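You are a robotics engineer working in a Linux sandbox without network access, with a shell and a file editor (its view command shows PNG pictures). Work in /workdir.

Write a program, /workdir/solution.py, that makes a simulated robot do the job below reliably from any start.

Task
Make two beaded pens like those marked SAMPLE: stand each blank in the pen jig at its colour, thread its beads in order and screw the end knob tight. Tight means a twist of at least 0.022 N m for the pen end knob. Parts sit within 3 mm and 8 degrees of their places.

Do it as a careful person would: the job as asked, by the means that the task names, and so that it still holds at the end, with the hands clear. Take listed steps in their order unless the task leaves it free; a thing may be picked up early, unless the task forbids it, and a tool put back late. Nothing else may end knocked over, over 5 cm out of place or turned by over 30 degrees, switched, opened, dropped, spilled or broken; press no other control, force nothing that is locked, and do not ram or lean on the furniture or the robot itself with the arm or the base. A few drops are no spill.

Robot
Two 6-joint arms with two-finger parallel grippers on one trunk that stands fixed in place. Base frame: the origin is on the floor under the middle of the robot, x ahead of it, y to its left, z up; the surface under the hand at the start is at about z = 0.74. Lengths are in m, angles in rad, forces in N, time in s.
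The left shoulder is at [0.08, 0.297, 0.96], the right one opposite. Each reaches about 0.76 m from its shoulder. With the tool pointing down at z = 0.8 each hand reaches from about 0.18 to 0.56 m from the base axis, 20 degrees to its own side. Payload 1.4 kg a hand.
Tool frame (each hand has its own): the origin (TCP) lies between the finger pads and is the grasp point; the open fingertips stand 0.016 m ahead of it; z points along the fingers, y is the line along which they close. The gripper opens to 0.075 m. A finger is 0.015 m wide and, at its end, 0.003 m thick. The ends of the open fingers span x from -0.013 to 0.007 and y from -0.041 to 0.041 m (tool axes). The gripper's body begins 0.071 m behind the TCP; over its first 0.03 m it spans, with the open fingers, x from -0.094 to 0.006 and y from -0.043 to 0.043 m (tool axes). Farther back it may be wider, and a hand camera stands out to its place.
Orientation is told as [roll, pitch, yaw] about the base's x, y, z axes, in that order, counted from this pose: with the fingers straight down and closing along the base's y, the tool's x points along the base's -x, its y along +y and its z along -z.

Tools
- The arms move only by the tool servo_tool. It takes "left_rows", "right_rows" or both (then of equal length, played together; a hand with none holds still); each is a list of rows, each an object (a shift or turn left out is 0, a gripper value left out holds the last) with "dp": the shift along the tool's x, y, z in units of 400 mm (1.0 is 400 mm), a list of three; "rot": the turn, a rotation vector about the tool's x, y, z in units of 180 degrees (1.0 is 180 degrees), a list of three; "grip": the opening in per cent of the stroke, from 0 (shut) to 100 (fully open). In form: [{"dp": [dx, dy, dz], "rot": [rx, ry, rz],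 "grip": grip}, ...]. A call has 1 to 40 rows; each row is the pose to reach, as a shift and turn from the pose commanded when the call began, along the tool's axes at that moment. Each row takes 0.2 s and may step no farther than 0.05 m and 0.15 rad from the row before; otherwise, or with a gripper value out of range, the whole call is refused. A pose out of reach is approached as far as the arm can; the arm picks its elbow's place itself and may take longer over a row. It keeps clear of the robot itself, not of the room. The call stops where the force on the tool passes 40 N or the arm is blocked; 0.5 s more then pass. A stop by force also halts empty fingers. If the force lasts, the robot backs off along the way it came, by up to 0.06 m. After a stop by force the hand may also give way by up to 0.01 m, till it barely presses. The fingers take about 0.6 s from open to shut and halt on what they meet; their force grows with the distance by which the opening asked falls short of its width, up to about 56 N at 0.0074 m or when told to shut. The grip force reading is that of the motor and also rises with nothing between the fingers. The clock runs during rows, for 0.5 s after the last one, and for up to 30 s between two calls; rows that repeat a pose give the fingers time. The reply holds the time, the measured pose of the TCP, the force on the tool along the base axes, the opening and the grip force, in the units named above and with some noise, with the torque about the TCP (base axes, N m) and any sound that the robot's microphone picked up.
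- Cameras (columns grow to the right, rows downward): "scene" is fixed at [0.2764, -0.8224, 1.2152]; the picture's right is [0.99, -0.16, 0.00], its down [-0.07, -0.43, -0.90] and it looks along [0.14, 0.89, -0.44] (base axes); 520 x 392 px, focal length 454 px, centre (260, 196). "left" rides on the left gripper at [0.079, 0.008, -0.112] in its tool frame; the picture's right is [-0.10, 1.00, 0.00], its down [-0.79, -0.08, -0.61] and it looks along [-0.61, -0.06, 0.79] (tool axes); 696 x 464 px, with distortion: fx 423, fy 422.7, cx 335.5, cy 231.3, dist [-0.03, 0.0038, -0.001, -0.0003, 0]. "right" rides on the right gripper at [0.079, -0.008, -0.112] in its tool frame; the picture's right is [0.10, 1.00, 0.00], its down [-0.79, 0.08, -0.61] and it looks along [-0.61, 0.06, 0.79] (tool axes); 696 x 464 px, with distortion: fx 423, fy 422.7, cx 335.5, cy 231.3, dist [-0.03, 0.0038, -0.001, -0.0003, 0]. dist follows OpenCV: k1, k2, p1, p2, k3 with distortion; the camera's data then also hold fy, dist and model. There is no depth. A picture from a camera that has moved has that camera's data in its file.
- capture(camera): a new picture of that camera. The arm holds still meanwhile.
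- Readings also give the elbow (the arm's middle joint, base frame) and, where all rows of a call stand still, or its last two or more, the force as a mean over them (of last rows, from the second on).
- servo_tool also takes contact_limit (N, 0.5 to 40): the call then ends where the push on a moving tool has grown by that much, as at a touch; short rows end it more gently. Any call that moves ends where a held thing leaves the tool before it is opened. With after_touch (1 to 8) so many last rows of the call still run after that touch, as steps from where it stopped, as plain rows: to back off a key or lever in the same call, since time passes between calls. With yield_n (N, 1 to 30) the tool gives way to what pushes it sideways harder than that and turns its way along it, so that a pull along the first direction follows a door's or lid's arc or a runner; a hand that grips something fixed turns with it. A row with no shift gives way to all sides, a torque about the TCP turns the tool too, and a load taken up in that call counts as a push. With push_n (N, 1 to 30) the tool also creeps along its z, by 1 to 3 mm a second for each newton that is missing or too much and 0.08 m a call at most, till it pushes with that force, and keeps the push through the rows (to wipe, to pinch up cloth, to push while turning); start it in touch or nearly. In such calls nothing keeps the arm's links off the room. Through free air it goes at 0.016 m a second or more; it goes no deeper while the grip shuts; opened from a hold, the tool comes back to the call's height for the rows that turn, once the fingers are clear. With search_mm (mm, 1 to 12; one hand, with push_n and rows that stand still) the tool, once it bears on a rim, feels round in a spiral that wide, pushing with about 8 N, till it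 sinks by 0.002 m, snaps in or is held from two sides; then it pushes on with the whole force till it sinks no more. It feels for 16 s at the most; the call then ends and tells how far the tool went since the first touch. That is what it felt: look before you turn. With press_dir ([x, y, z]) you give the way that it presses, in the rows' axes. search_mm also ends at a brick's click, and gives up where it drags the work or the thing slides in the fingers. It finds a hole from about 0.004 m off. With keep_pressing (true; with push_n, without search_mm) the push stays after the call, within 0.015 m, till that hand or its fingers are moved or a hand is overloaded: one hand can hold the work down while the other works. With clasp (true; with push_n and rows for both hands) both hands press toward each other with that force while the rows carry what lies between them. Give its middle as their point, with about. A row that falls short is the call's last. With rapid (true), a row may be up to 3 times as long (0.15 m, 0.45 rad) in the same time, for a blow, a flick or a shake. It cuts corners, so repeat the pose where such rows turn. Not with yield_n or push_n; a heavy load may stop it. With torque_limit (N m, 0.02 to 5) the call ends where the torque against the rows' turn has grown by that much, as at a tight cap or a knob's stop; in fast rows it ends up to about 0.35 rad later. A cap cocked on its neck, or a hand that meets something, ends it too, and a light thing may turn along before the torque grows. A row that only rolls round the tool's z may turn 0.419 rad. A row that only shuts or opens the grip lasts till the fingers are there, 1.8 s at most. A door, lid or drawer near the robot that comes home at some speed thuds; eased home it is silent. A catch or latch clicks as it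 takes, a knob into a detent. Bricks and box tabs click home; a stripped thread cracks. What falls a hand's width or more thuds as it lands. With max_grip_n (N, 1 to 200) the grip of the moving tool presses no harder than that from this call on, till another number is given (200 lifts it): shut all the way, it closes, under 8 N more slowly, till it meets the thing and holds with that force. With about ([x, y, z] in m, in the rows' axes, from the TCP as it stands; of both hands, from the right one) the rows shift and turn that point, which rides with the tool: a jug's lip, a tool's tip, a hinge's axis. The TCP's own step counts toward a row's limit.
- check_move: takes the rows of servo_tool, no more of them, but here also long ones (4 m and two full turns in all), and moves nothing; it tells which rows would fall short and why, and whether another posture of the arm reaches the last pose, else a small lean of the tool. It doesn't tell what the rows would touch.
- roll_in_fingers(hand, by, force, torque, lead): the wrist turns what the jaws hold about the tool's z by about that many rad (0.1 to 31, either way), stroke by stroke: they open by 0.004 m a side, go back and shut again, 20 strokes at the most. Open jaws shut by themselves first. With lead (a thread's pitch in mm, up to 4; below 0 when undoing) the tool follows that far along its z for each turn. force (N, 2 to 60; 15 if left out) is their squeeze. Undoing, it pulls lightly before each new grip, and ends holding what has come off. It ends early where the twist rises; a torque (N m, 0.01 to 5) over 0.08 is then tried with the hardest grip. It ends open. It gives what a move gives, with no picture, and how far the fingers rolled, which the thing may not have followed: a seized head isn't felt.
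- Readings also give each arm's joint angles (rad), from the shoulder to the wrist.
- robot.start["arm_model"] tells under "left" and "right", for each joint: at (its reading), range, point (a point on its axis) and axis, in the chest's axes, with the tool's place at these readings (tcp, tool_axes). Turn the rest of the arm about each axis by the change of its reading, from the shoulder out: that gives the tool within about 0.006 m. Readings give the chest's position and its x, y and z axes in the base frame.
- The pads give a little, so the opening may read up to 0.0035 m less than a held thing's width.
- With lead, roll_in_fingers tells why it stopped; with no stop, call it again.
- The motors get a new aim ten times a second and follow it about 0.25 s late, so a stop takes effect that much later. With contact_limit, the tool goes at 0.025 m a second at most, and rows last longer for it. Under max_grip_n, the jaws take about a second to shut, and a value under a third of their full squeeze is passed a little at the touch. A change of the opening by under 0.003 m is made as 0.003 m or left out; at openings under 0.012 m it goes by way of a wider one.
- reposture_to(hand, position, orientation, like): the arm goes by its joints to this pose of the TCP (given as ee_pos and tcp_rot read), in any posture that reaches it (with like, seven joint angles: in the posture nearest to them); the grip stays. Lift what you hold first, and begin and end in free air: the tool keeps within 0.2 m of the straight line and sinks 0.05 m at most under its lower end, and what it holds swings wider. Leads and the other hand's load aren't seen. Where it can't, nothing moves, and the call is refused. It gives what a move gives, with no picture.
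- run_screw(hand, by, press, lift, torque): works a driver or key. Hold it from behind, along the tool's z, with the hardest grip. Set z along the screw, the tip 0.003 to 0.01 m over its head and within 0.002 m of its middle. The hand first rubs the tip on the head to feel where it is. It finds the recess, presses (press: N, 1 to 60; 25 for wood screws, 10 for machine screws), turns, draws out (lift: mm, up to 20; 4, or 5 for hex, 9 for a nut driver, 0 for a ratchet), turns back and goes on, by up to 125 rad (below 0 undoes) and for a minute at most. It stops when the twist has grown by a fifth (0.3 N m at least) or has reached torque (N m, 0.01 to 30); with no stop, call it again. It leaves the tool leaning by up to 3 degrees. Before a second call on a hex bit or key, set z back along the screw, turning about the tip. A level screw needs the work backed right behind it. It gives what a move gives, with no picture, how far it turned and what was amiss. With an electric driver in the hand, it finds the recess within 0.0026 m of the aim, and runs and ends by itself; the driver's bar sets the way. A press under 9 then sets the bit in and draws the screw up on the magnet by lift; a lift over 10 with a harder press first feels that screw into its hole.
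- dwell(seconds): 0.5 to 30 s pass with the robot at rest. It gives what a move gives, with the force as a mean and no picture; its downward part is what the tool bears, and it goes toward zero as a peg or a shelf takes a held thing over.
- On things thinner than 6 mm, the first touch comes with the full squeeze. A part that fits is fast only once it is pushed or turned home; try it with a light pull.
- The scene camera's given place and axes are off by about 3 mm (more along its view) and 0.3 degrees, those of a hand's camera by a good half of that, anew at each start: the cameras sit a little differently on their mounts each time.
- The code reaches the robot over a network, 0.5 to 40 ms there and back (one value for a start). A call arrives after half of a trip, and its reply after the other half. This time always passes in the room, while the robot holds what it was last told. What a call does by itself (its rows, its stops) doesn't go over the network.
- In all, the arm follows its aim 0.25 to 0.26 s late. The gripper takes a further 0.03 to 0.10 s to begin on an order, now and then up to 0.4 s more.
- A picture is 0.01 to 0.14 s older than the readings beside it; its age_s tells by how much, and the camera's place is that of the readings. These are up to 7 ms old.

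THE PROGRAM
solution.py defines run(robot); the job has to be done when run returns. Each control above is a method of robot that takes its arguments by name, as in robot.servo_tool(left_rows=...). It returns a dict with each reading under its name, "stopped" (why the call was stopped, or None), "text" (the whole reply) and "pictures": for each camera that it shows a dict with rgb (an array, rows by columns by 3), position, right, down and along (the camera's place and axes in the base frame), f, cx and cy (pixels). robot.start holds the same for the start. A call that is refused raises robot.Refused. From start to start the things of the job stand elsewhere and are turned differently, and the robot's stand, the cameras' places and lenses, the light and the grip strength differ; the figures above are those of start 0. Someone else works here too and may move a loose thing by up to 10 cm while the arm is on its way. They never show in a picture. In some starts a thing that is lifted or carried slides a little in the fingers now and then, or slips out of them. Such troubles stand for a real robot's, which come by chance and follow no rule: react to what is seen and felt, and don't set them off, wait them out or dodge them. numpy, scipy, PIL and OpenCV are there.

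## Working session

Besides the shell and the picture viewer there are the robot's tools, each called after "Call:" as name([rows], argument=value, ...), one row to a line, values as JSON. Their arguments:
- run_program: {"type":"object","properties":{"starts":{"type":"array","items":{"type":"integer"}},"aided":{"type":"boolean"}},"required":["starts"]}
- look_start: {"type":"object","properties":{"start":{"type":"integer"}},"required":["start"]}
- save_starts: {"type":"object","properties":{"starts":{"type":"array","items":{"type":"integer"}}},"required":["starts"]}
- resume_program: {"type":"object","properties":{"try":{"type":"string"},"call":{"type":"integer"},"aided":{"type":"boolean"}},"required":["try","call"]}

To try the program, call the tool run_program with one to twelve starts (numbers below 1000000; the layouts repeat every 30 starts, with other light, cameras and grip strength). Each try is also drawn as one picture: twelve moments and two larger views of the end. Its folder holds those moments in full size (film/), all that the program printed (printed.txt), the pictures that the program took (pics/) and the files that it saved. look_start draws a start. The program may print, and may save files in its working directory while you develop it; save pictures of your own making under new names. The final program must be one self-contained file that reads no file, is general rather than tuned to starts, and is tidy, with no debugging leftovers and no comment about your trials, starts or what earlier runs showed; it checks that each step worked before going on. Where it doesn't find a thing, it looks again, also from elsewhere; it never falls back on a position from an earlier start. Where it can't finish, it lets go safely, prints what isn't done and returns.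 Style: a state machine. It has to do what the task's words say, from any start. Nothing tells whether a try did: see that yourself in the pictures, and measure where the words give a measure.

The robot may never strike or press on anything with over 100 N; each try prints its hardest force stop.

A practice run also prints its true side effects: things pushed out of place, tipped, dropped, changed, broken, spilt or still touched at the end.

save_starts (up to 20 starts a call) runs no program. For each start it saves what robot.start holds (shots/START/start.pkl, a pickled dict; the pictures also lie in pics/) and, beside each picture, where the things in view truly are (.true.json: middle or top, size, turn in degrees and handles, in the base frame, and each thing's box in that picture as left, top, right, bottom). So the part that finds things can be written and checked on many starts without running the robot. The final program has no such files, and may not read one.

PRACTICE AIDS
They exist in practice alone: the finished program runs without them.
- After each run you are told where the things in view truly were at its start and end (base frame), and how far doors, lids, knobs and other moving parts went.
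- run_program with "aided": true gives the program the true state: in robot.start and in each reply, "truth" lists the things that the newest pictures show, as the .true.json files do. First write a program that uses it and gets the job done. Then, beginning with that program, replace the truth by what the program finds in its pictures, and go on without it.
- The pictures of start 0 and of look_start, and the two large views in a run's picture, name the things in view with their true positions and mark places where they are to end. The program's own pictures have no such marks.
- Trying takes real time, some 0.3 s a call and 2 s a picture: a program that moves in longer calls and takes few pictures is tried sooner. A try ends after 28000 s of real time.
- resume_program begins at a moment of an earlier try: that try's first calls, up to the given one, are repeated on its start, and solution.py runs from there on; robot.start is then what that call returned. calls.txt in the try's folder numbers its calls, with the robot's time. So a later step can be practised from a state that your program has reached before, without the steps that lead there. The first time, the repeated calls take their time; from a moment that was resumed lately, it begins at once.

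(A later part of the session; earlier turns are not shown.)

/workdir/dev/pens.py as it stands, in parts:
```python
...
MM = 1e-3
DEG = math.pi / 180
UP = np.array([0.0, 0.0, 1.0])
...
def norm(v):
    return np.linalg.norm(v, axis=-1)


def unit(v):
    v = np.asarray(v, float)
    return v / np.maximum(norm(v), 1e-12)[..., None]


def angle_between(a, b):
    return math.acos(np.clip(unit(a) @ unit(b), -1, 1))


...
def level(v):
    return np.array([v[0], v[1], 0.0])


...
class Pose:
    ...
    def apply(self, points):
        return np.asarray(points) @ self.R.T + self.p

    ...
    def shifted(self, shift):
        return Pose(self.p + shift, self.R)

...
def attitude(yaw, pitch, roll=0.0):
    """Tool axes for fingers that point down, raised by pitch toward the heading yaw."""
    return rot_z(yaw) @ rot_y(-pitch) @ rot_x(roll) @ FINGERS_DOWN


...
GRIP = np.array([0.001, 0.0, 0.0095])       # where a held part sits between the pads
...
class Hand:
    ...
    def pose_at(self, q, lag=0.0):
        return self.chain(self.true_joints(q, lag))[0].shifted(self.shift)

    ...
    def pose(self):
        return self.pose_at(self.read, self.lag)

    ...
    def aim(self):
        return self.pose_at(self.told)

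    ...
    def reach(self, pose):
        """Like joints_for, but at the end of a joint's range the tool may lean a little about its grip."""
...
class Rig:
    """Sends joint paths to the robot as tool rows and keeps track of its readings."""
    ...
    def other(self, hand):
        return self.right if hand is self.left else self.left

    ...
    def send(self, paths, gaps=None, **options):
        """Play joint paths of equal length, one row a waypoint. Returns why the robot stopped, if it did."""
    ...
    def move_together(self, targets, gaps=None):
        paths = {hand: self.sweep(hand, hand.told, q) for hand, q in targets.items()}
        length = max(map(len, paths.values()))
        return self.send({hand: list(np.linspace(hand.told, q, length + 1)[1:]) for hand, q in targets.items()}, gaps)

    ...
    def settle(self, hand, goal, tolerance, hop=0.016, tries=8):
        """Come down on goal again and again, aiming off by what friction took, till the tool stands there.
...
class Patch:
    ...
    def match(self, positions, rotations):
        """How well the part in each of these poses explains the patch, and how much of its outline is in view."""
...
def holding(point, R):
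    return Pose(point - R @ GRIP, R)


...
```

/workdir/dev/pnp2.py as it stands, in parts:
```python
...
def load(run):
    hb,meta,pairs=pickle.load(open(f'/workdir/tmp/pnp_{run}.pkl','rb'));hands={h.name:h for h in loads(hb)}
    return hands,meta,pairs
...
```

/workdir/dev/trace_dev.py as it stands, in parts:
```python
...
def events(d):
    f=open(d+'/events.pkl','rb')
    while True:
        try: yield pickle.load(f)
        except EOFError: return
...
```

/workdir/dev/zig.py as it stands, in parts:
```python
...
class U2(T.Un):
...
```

Call:
run_program(starts=[126,124])

```text
start 126: the program ran to its end; ended at 479 s after 362 calls; force stops 0; side effects: none; picture: runs/065_start126/film.png
truly, at the start (base frame, m): pink pen blank middle [0.695, -0.084, 0.827], turned -76.0 degrees; cream ball bead middle [0.588, -0.38, 0.748], turned -10.0 degrees; gold spacer bead middle [0.388, -0.445, 0.752], turned -100.0 degrees; red book bead middle [0.538, 0.093, 0.749], turned 160.0 degrees; gold spacer bead middle [0.399, -0.149, 0.744], turned 86.0 degrees; pink ball bead middle [0.322, -0.098, 0.748], turned 62.0 degrees; teal pen blank middle [0.68, -0.026, 0.827], turned -76.0 degrees; purple cube bead middle [0.592, -0.03, 0.747], turned -79.0 degrees; yellow daisy bead middle [0.539, -0.484, 0.745], turned -133.0 degrees; white barrel bead middle [0.334, -0.228, 0.75], turned -78.0 degrees; gold spacer bead middle [0.43, -0.353, 0.752], turned 29.0 degrees; green ball bead middle [0.518, -0.002, 0.756], turned 116.0 degrees; pen end knob middle [0.492, 0.135, 0.756], turned -88.0 degrees; pen end knob middle [0.472, 0.015, 0.756], turned 148.0 degrees; blue ball bead middle [0.444, 0.133, 0.756], turned -88.0 degrees; bead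 board middle [0.471, 0.065, 0.746], turned -88.0 degrees
truly, at the end (base frame, m): pink pen blank middle [0.695, -0.084, 0.827], turned -76.0 degrees; cream ball bead middle [0.588, -0.38, 0.748], turned -10.0 degrees; gold spacer bead middle [0.388, -0.445, 0.752], turned -100.0 degrees; red book bead middle [0.538, 0.093, 0.749], turned 160.0 degrees; gold spacer bead middle [0.399, -0.149, 0.744], turned 86.0 degrees; pink ball bead middle [0.322, -0.098, 0.748], turned 62.0 degrees; teal pen blank middle [0.68, -0.026, 0.827], turned -76.0 degrees; purple cube bead middle [0.592, -0.03, 0.747], turned -79.0 degrees; yellow daisy bead middle [0.539, -0.484, 0.745], turned -133.0 degrees; white barrel bead middle [0.334, -0.228, 0.75], turned -78.0 degrees; gold spacer bead middle [0.43, -0.353, 0.752], turned 29.0 degrees; green ball bead middle [0.518, -0.002, 0.756], turned 116.0 degrees; pen end knob middle [0.492, 0.135, 0.756], turned -88.0 degrees; pen end knob middle [0.472, 0.015, 0.756], turned 148.0 degrees; bead board middle [0.471, 0.065, 0.746], turned -88.0 degrees; blue ball bead middle [0.444, 0.133, 0.756], turned -88.0 degrees
S rms [0.53 0.6  0.78 1.27] zmean 0.6 [0.91 0.92 1.05 1.08 1.14 1.33]
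F rms [0.52 0.72 0.71 1.35] zmean -0.4 [0.8  0.83 0.83 0.95 0.96 1.04]
B rms [0.49 0.79 0.92 1.59] zmean -0.0 [1.06 1.06 1.14 1.28 1.55 1.64]
C rms [0.58 0.58 0.63 1.65] zmean -0.2 [0.68 0.69 0.7  0.86 0.93 1.01]

start 124: the program ran to its end; ended at 475 s after 364 calls; force stops 0; side effects: none; picture: runs/065_start124/film.png
truly, at the start (base frame, m): pink pen blank middle [0.669, 0.016, 0.827], turned -90.0 degrees; cream ball bead middle [0.479, -0.351, 0.748], turned -167.0 degrees; gold spacer bead middle [0.387, -0.251, 0.752], turned -69.0 degrees; red book bead middle [0.547, 0.19, 0.751], turned 151.0 degrees; gold spacer bead middle [0.634, -0.061, 0.744], turned -39.0 degrees; pink ball bead middle [0.377, -0.011, 0.748], turned 175.0 degrees; teal pen blank middle [0.669, 0.076, 0.827], turned -90.0 degrees; purple cube bead middle [0.512, 0.099, 0.747], turned -95.0 degrees; yellow daisy bead middle [0.59, -0.35, 0.745], turned 135.0 degrees; white barrel bead middle [0.491, -0.164, 0.75], turned -12.0 degrees; gold spacer bead middle [0.354, -0.165, 0.752], turned -69.0 degrees; pen end knob middle [0.427, 0.272, 0.756], turned -76.0 degrees; pen end knob middle [0.402, 0.171, 0.756], turned -76.0 degrees; blue ball bead middle [0.381, 0.261, 0.756], turned -76.0 degrees; bead board middle [0.42, 0.199, 0.746], turned -76.0 degrees; letter f block middle [0.453, 0.335, 0.752], turned -95.0 degrees
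truly, at the end (base frame, m): pink pen blank middle [0.669, 0.016, 0.827], turned -90.0 degrees; cream ball bead middle [0.479, -0.351, 0.748], turned -167.0 degrees; gold spacer bead middle [0.387, -0.251, 0.752], turned -69.0 degrees; red book bead middle [0.547, 0.19, 0.751], turned 151.0 degrees; gold spacer bead middle [0.634, -0.061, 0.744], turned -39.0 degrees; pink ball bead middle [0.377, -0.011, 0.748], turned 175.0 degrees; teal pen blank middle [0.669, 0.076, 0.827], turned -90.0 degrees; purple cube bead middle [0.512, 0.099, 0.747], turned -95.0 degrees; yellow daisy bead middle [0.59, -0.35, 0.745], turned 135.0 degrees; white barrel bead middle [0.491, -0.164, 0.75], turned -12.0 degrees; gold spacer bead middle [0.354, -0.165, 0.752], turned -69.0 degrees; pen end knob middle [0.427, 0.272, 0.756], turned -76.0 degrees; pen end knob middle [0.402, 0.171, 0.756], turned -76.0 degrees; pen blank holder middle [0.669, 0.046, 0.76], turned -90.0 degrees; bead board middle [0.385, -0.178, 0.746], turned -69.0 degrees; orange cube bead middle [0.37, -0.208, 0.755], turned -69.0 degrees
S rms [0.48 0.84 0.9  1.46] zmean 0.9 [0.86 0.89 0.94 1.28 1.4  1.6 ]
F rms [0.65 0.71 0.89 1.16] zmean -0.2 [0.94 1.02 1.12 1.18 1.32 1.97]
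B rms [0.57 0.65 0.8  1.2 ] zmean 0.6 [0.72 0.9  0.92 0.99 1.46 1.6 ]
C rms [0.48 1.1  0.99 1.92] zmean 0.7 [1.13 1.19 1.35 1.43 1.67 1.67]
```

```bash
cd /workdir; cat > dev/koff.py <<'EOF'
import sys,glob;sys.path.insert(0,'/workdir/dev')
from zig import *
def true_offset(truth,y):
    pen=[t for t in truth if 'pen blank' in t['name'] and 'holder' not in t['name'] and abs(t['centre'][1]-y)<.02 and t['centre'][0]<.56]
    if not pen: return None
    c=np.array(pen[0]['centre']);near=[t for t in truth if norm(np.array(t['centre'])[:2]-c[:2])<.014]
    kn=[t for t in near if 'knob' in t['name']];bs=[t for t in near if 'bead' in t['name']]
    if not kn or len(bs)<4: return None
    P=np.array([c,c,c]+[t['centre'] for t in bs]);A=np.c_[np.ones(len(P)),P[:,2]-.91]
    tip=np.linalg.lstsq(A,P[:,:2],rcond=None)[0][0]
    return np.array(kn[0]['centre'])-np.r_[tip,.91+.00775],kn[0]['tilt'],pen[0]['tilt']
rows=[]
for run in sorted(sum([glob.glob(f'/workdir/runs/{a}*') for a in sys.argv[1:]],[])):
    if not os.path.exists(run+'/events.pkl'): continue
    est={int(m[1]):np.array(m[2].split(),float) for m in (re.match(r'\s+(\d+) find_tip .* foot\[(.*?)\]',l) for l in open(run+'/log.txt')) if m}
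    for call,state,name,b,r in events(run):
        if state=='start_knob' and name=='find_tip' and est[call][2]<8:
            a,k=U2(io.BytesIO(b)).load();vs=a[2];T={(t['name'],tuple(t['centre'])):t for v in vs for t in v.truth}
            o=true_offset(list(T.values()),a[1][1])
            if o is None: continue
            e=o[0]*1e3-est[call];d=[unit(level(a[1]-v.camera.p)) for v in vs];s=[np.cross(x,UP) for x in d]
            rows.append((*e,e@s[0],e@d[0],e@s[1],angle_between(*d)/DEG,o[1],o[2]))
            if norm(e[:2])>1.7: print(os.path.basename(run),call,'err',e,'est',est[call],'own side %.1f ahead %.1f watcher side %.1f angle %.0f'%rows[-1][3:7])
R=np.array(rows);np.set_printoptions(precision=2);print(len(R),'mean',R.mean(0),'\nsd',R.std(0),np.percentile(norm(R[:,:2]),[50,75,90,97]))
EOF
python dev/koff.py 046 047 048 049 050 052 053 054 055
```

```text
052_start71 933 err [-0.9  4.9 -1.6] est [-0.  -4.5  7.8] own side -0.7 ahead 5.0 watcher side -5.0 angle 90
052_start71 939 err [-0.7  5.1 -1.8] est [-0.2 -0.7  6. ] own side -0.4 ahead 5.2 watcher side -5.2 angle 90
052_start75 745 err [-0.8 -2.1 -0.6] est [0.8 2.1 6.8] own side 1.8 ahead -1.3 watcher side -1.4 angle 91
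052_start80 791 err [ 2.   0.6 -0.9] est [0.4 1.  7.1] own side -0.1 ahead 2.0 watcher side 1.4 angle 47
052_start81 792 err [ 3.4 -2.1 -2.4] est [-2.   2.5  4.6] own side 2.3 ahead 3.2 watcher side 4.0 angle 56
052_start84 693 err [-1.7 -1.1 -0.5] est [ 0.3 -0.4  4.7] own side -1.5 ahead -1.3 watcher side 1.8 angle 118
052_start85 870 err [-1.1 -1.4 -0.1] est [1.9 1.4 5.3] own side 0.7 ahead -1.6 watcher side -1.5 angle 80
055_start72 828 err [-0.8 -1.8 -1.5] est [-0.1 -0.   5.7] own side -0.7 ahead -1.8 watcher side 1.6 angle 146
055_start77 765 err [ 0.2 -1.7  0. ] est [-0.2  0.7  5.2] own side 0.6 ahead -1.6 watcher side 0.7 angle 134
78 mean [-0.16 -0.09 -0.55 -0.13 -0.01  0.04 91.82  0.68  0.69] 
sd [ 0.75  1.14  0.68  0.7   1.17  1.21 32.78  1.09  0.84] [0.83 1.23 1.74 3.46]
```

```bash
cd /workdir; cat > solution.py <<'EOF'
import sys;sys.path.insert(0,'/workdir/dev')
from pens import *
np.set_printoptions(precision=2,suppress=True,linewidth=200)
def run(robot):
    rig=Rig(robot);R=collections.defaultdict(list);rnd=np.random.default_rng(0)
    for hand,yaw,pitch,y in ((rig.right,52,25,-.106),(rig.right,80,35,-.106),(rig.left,26,45,.03),(rig.left,-37,30,-.005)):
        rig.move_together({rig.other(hand):rig.other(hand).rest})
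        for k in range(16):
            goal=holding(np.array([.498,y,.925])+rnd.normal(size=3)*MM,attitude(yaw*DEG,pitch*DEG))
            if k==0: rig.move_together({hand:hand.reach(goal.shifted(.02*UP))},{hand:.013})
            rig.settle(hand,goal,.0005);a=hand.pose.apply(GRIP);how='JKLM'[k%4]
            e=np.eye(6)[1];v=(hand.pose_at(hand.told+.01*e).apply(GRIP)-hand.aim.apply(GRIP))/.01;dq=-.0065/v[2]*e
            q=hand.told.copy()
            if how in 'KM': q+=(hand.read-q)*(1-e)*(1 if how=='K' else .5)
            r0=hand.read.copy()
            rig.send({hand:list(np.linspace(q,q+dq,2 if how=='L' else 5)[1:])})
            d=hand.pose.apply(GRIP)-a;x=d-v*d[2]/v[2]
            R[how].append(np.r_[norm(x[:2])*1e3,d[2]*1e3,norm(v[:2]/v[2]),(hand.read-r0)/DEG])
    for k,v in R.items():
        v=np.array(v);print(k,'rms',np.sqrt((v**2).mean(0)),'zsd %.1f'%v[:,1].std(),np.sort(v[:,0])[-5:])
EOF
python -c "import solution"
```

```text
(no output)
```

Call:
run_program(starts=[126,45])

```text
start 126: the program ran to its end; ended at 494 s after 371 calls; force stops 0; side effects: none; picture: runs/066_start126/film.png
truly, at the start (base frame, m): pink pen blank middle [0.695, -0.084, 0.827], turned -76.0 degrees; cream ball bead middle [0.588, -0.38, 0.748], turned -10.0 degrees; gold spacer bead middle [0.388, -0.445, 0.752], turned -100.0 degrees; red book bead middle [0.538, 0.093, 0.749], turned 160.0 degrees; gold spacer bead middle [0.399, -0.149, 0.744], turned 86.0 degrees; pink ball bead middle [0.322, -0.098, 0.748], turned 62.0 degrees; teal pen blank middle [0.68, -0.026, 0.827], turned -76.0 degrees; purple cube bead middle [0.592, -0.03, 0.747], turned -79.0 degrees; yellow daisy bead middle [0.539, -0.484, 0.745], turned -133.0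 degrees; white barrel bead middle [0.334, -0.228, 0.75], turned -78.0 degrees; gold spacer bead middle [0.43, -0.353, 0.752], turned 29.0 degrees; green ball bead middle [0.518, -0.002, 0.756], turned 116.0 degrees; pen end knob middle [0.492, 0.135, 0.756], turned -88.0 degrees; pen end knob middle [0.472, 0.015, 0.756], turned 148.0 degrees; blue ball bead middle [0.444, 0.133, 0.756], turned -88.0 degrees; bead board middle [0.471, 0.065, 0.746], turned -88.0 degrees
truly, at the end (base frame, m): pink pen blank middle [0.695, -0.084, 0.827], turned -76.0 degrees; cream ball bead middle [0.588, -0.38, 0.748], turned -10.0 degrees; gold spacer bead middle [0.388, -0.445, 0.752], turned -100.0 degrees; red book bead middle [0.538, 0.093, 0.749], turned 160.0 degrees; gold spacer bead middle [0.399, -0.149, 0.744], turned 86.0 degrees; pink ball bead middle [0.322, -0.098, 0.748], turned 62.0 degrees; teal pen blank middle [0.68, -0.026, 0.827], turned -76.0 degrees; purple cube bead middle [0.592, -0.03, 0.747], turned -79.0 degrees; yellow daisy bead middle [0.539, -0.484, 0.745], turned -133.0 degrees; white barrel bead middle [0.334, -0.228, 0.75], turned -78.0 degrees; gold spacer bead middle [0.43, -0.353, 0.752], turned 29.0 degrees; green ball bead middle [0.518, -0.002, 0.756], turned 116.0 degrees; pen end knob middle [0.492, 0.135, 0.756], turned -88.0 degrees; pen end knob middle [0.472, 0.015, 0.756], turned 148.0 degrees; bead board middle [0.471, 0.065, 0.746], turned -88.0 degrees; blue ball bead middle [0.444, 0.133, 0.756], turned -88.0 degrees
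J rms [0.88 5.02 0.07 0.1  0.54 0.45 0.36 0.13 0.06] zsd 1.2 [1.1  1.16 1.22 1.23 1.7 ]
K rms [0.53 3.85 0.07 0.07 0.39 0.35 0.28 0.05 0.07] zsd 1.4 [0.52 0.55 0.56 0.73 1.47]
L rms [0.59 4.68 0.07 0.09 0.42 0.55 0.51 0.11 0.05] zsd 1.4 [0.58 0.75 0.77 0.99 1.29]
M rms [0.57 4.76 0.07 0.07 0.48 0.49 0.41 0.05 0.07] zsd 1.9 [0.66 0.72 0.79 0.85 1.32]

start 45: the program ran to its end; ended at 484 s after 368 calls; force stops 0; side effects: none; picture: runs/066_start45/film.png
truly, at the start (base frame, m): pink pen blank middle [0.651, 0.131, 0.827], turned -74.0 degrees; cream ball bead middle [0.533, -0.099, 0.748], turned -9.0 degrees; gold spacer bead middle [0.386, -0.283, 0.752], turned -91.0 degrees; red book bead middle [0.554, 0.204, 0.751], turned 157.0 degrees; gold spacer bead middle [0.626, -0.025, 0.744], turned -12.0 degrees; pink ball bead middle [0.317, 0.021, 0.748], turned 30.0 degrees; teal pen blank middle [0.635, 0.189, 0.827], turned -74.0 degrees; purple cube bead middle [0.516, 0.192, 0.755], turned -166.0 degrees; yellow daisy bead middle [0.434, -0.284, 0.753], turned -91.0 degrees; white barrel bead middle [0.375, -0.001, 0.75], turned 53.0 degrees; gold spacer bead middle [0.388, -0.191, 0.752], turned -91.0 degrees; green ball bead middle [0.652, 0.031, 0.748], turned -92.0 degrees; pen end knob middle [0.495, 0.302, 0.756], turned 147.0 degrees; pen end knob middle [0.458, 0.202, 0.756], turned -90.0 degrees; orange cube bead middle [0.387, -0.237, 0.755], turned -91.0 degrees; blue ball bead middle [0.458, 0.294, 0.756], turned -90.0 degrees
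truly, at the end (base frame, m): pink pen blank middle [0.651, 0.131, 0.827], turned -74.0 degrees; cream ball bead middle [0.533, -0.099, 0.748], turned -9.0 degrees; gold spacer bead middle [0.386, -0.283, 0.752], turned -91.0 degrees; red book bead middle [0.554, 0.204, 0.751], turned 157.0 degrees; gold spacer bead middle [0.626, -0.025, 0.744], turned -12.0 degrees; pink ball bead middle [0.317, 0.021, 0.748], turned 30.0 degrees; teal pen blank middle [0.635, 0.189, 0.827], turned -74.0 degrees; purple cube bead middle [0.516, 0.192, 0.755], turned -166.0 degrees; yellow daisy bead middle [0.434, -0.284, 0.753], turned -91.0 degrees; white barrel bead middle [0.375, -0.001, 0.75], turned 53.0 degrees; gold spacer bead middle [0.388, -0.191, 0.752], turned -91.0 degrees; green ball bead middle [0.652, 0.031, 0.748], turned -92.0 degrees; pen end knob middle [0.495, 0.302, 0.756], turned 147.0 degrees; pen end knob middle [0.458, 0.202, 0.756], turned -90.0 degrees; orange cube bead middle [0.387, -0.237, 0.755], turned -91.0 degrees; pen blank holder middle [0.643, 0.16, 0.76], turned -74.0 degrees
J rms [0.62 5.43 0.07 0.09 0.4  0.65 0.55 0.13 0.09] zsd 1.5 [0.65 0.81 0.9  0.98 1.12]
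K rms [0.52 4.48 0.07 0.1  0.48 0.24 0.21 0.1  0.03] zsd 2.3 [0.6  0.65 0.67 0.75 1.01]
L rms [0.66 4.37 0.07 0.07 0.42 0.45 0.41 0.14 0.11] zsd 1.8 [0.82 0.85 0.89 1.11 1.25]
M rms [0.47 4.31 0.07 0.06 0.44 0.3  0.24 0.12 0.07] zsd 1.2 [0.59 0.59 0.6  0.64 0.64]
```

```bash
cd /workdir; cat dev/ov.py | head -60; for r in 055_start72 055_start77 052_start84 052_start80 052_start71; do echo $r $(awk '/^== /{s=$3} s=="start_knob" && /find_tip/{printf "%s ",$1}' runs/$r/log.txt); done
```

```text
import sys,glob;sys.path.insert(0,'/workdir/dev')
from trace_dev import *
def rundir(s): return sorted(glob.glob(f'/workdir/runs/{s}*'))[0]
def tile(v,c,shapes,mm=.024,n=300,text=''):
    """crop about c with outlines; shapes: (points,colour)"""
    p=v.project(np.array(c));s=v.scale(np.array(c))*mm
    g=np.stack(np.meshgrid(np.linspace(1,-1,n),np.linspace(1,-1,n)),-1)*s+p
    im=cv2.remap(v.balanced(),g.astype(np.float32),None,cv2.INTER_CUBIC);im=np.uint8(np.clip(255*(np.maximum(im,0)/230)**.75,0,255)).copy()
    for pts,col in shapes:
        q=(1-(v.project(pts)-p)/s)/2*(n-1)
        if len(pts)==1: cv2.drawMarker(im,tuple(np.int32(np.round(q[0])).tolist()),col,cv2.MARKER_CROSS,7)
        else: cv2.polylines(im,[np.int32(np.round(cv2.convexHull(np.float32(q))*16))],True,col,1,cv2.LINE_AA,4)
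    cv2.putText(im,f'{getattr(v,"call","")} {text}',(3,13),0,.42,(255,255,0),1);return im
def fingers(v,name):
    t,g=v.tools[name];return [(t.apply(finger_corners(g,s,0,2)),(0,160,255)) for s in(-1,1)]
def save(ims,cols):
    while len(ims)%cols: ims.append(ims[0]*0)
    cv2.imwrite('/workdir/tmp/a.png',np.vstack([np.hstack(ims[i:i+cols]) for i in range(0,len(ims),cols)])[...,::-1])
def tiles(run,lo,hi,names):
    ims=[]
    for c,st,name,b,r in events(rundir(run)):
        if not lo<=c<=hi or name not in names: continue
        a,k=loads(b);r=loads(r)
        if name=='follow_held':
            part,hand,vs=a[:3]
            for v in vs: ims.append(tile(v,r.pose.p,fingers(v,hand.name)+[(r.pose.apply(part.kind.points),(0,255,0))]+[(r.pose.apply([[0,0,e*part.kind.height/2]]),(0,255,0)) for e in(-1,1)],.05 if part.kind.blank else .024,text=f'held q{r.quality:.2f}'))
        if name=='find_marks':
            for v in a[2]: ims.append(tile(v,r.pose.p,[(r.pose.apply(m.points),(0,255,0)) for m in a[0]],text=f'marks q{r.quality:.2f}'))
        if name=='find_tip':
            for v in a[2]: ims.append(tile(v,r[0],[(m.points+r[0],(0,255,0)) for m in a[0]]+[(a[3],(255,0,255))],text=f'tip q{r[1]:.2f}'))
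        if name=='follow_loose' and r:
            v=a[1][-1];ims.append(tile(v,r.p,fingers(v,v.name)+[(r.apply(a[0].kind.points),(0,255,0))],text='loose'))
        if name=='locate':
            for v in a[3]: ims.append(tile(v,a[2],[(r.pose.apply(r.kind.points),(0,255,0))]+[(r.pose.apply([[0,0,e*r.kind.height/2]]),(255,0,255)) for e in r.kind.bores] if r else [],text=f'{a[1].name} '+(f'q{r.quality:.2f}' if r else '-')))
    return ims
if __name__=='__main__':
    ims=[]
    for spec in sys.argv[3:]:
        run,rng=spec.split(':');lo,hi=(rng.split('-')*2)[:2];ims+=tiles(run,int(lo),int(hi),sys.argv[2].split(','))
    save(ims,int(sys.argv[1]))
055_start72 740 747 823 828
055_start77 671 678 684 761 765
052_start84 686 693 768 773
052_start80 775 780 785 791 1028 1035 1042
052_start71 845 852 926 933 939 959 964
```

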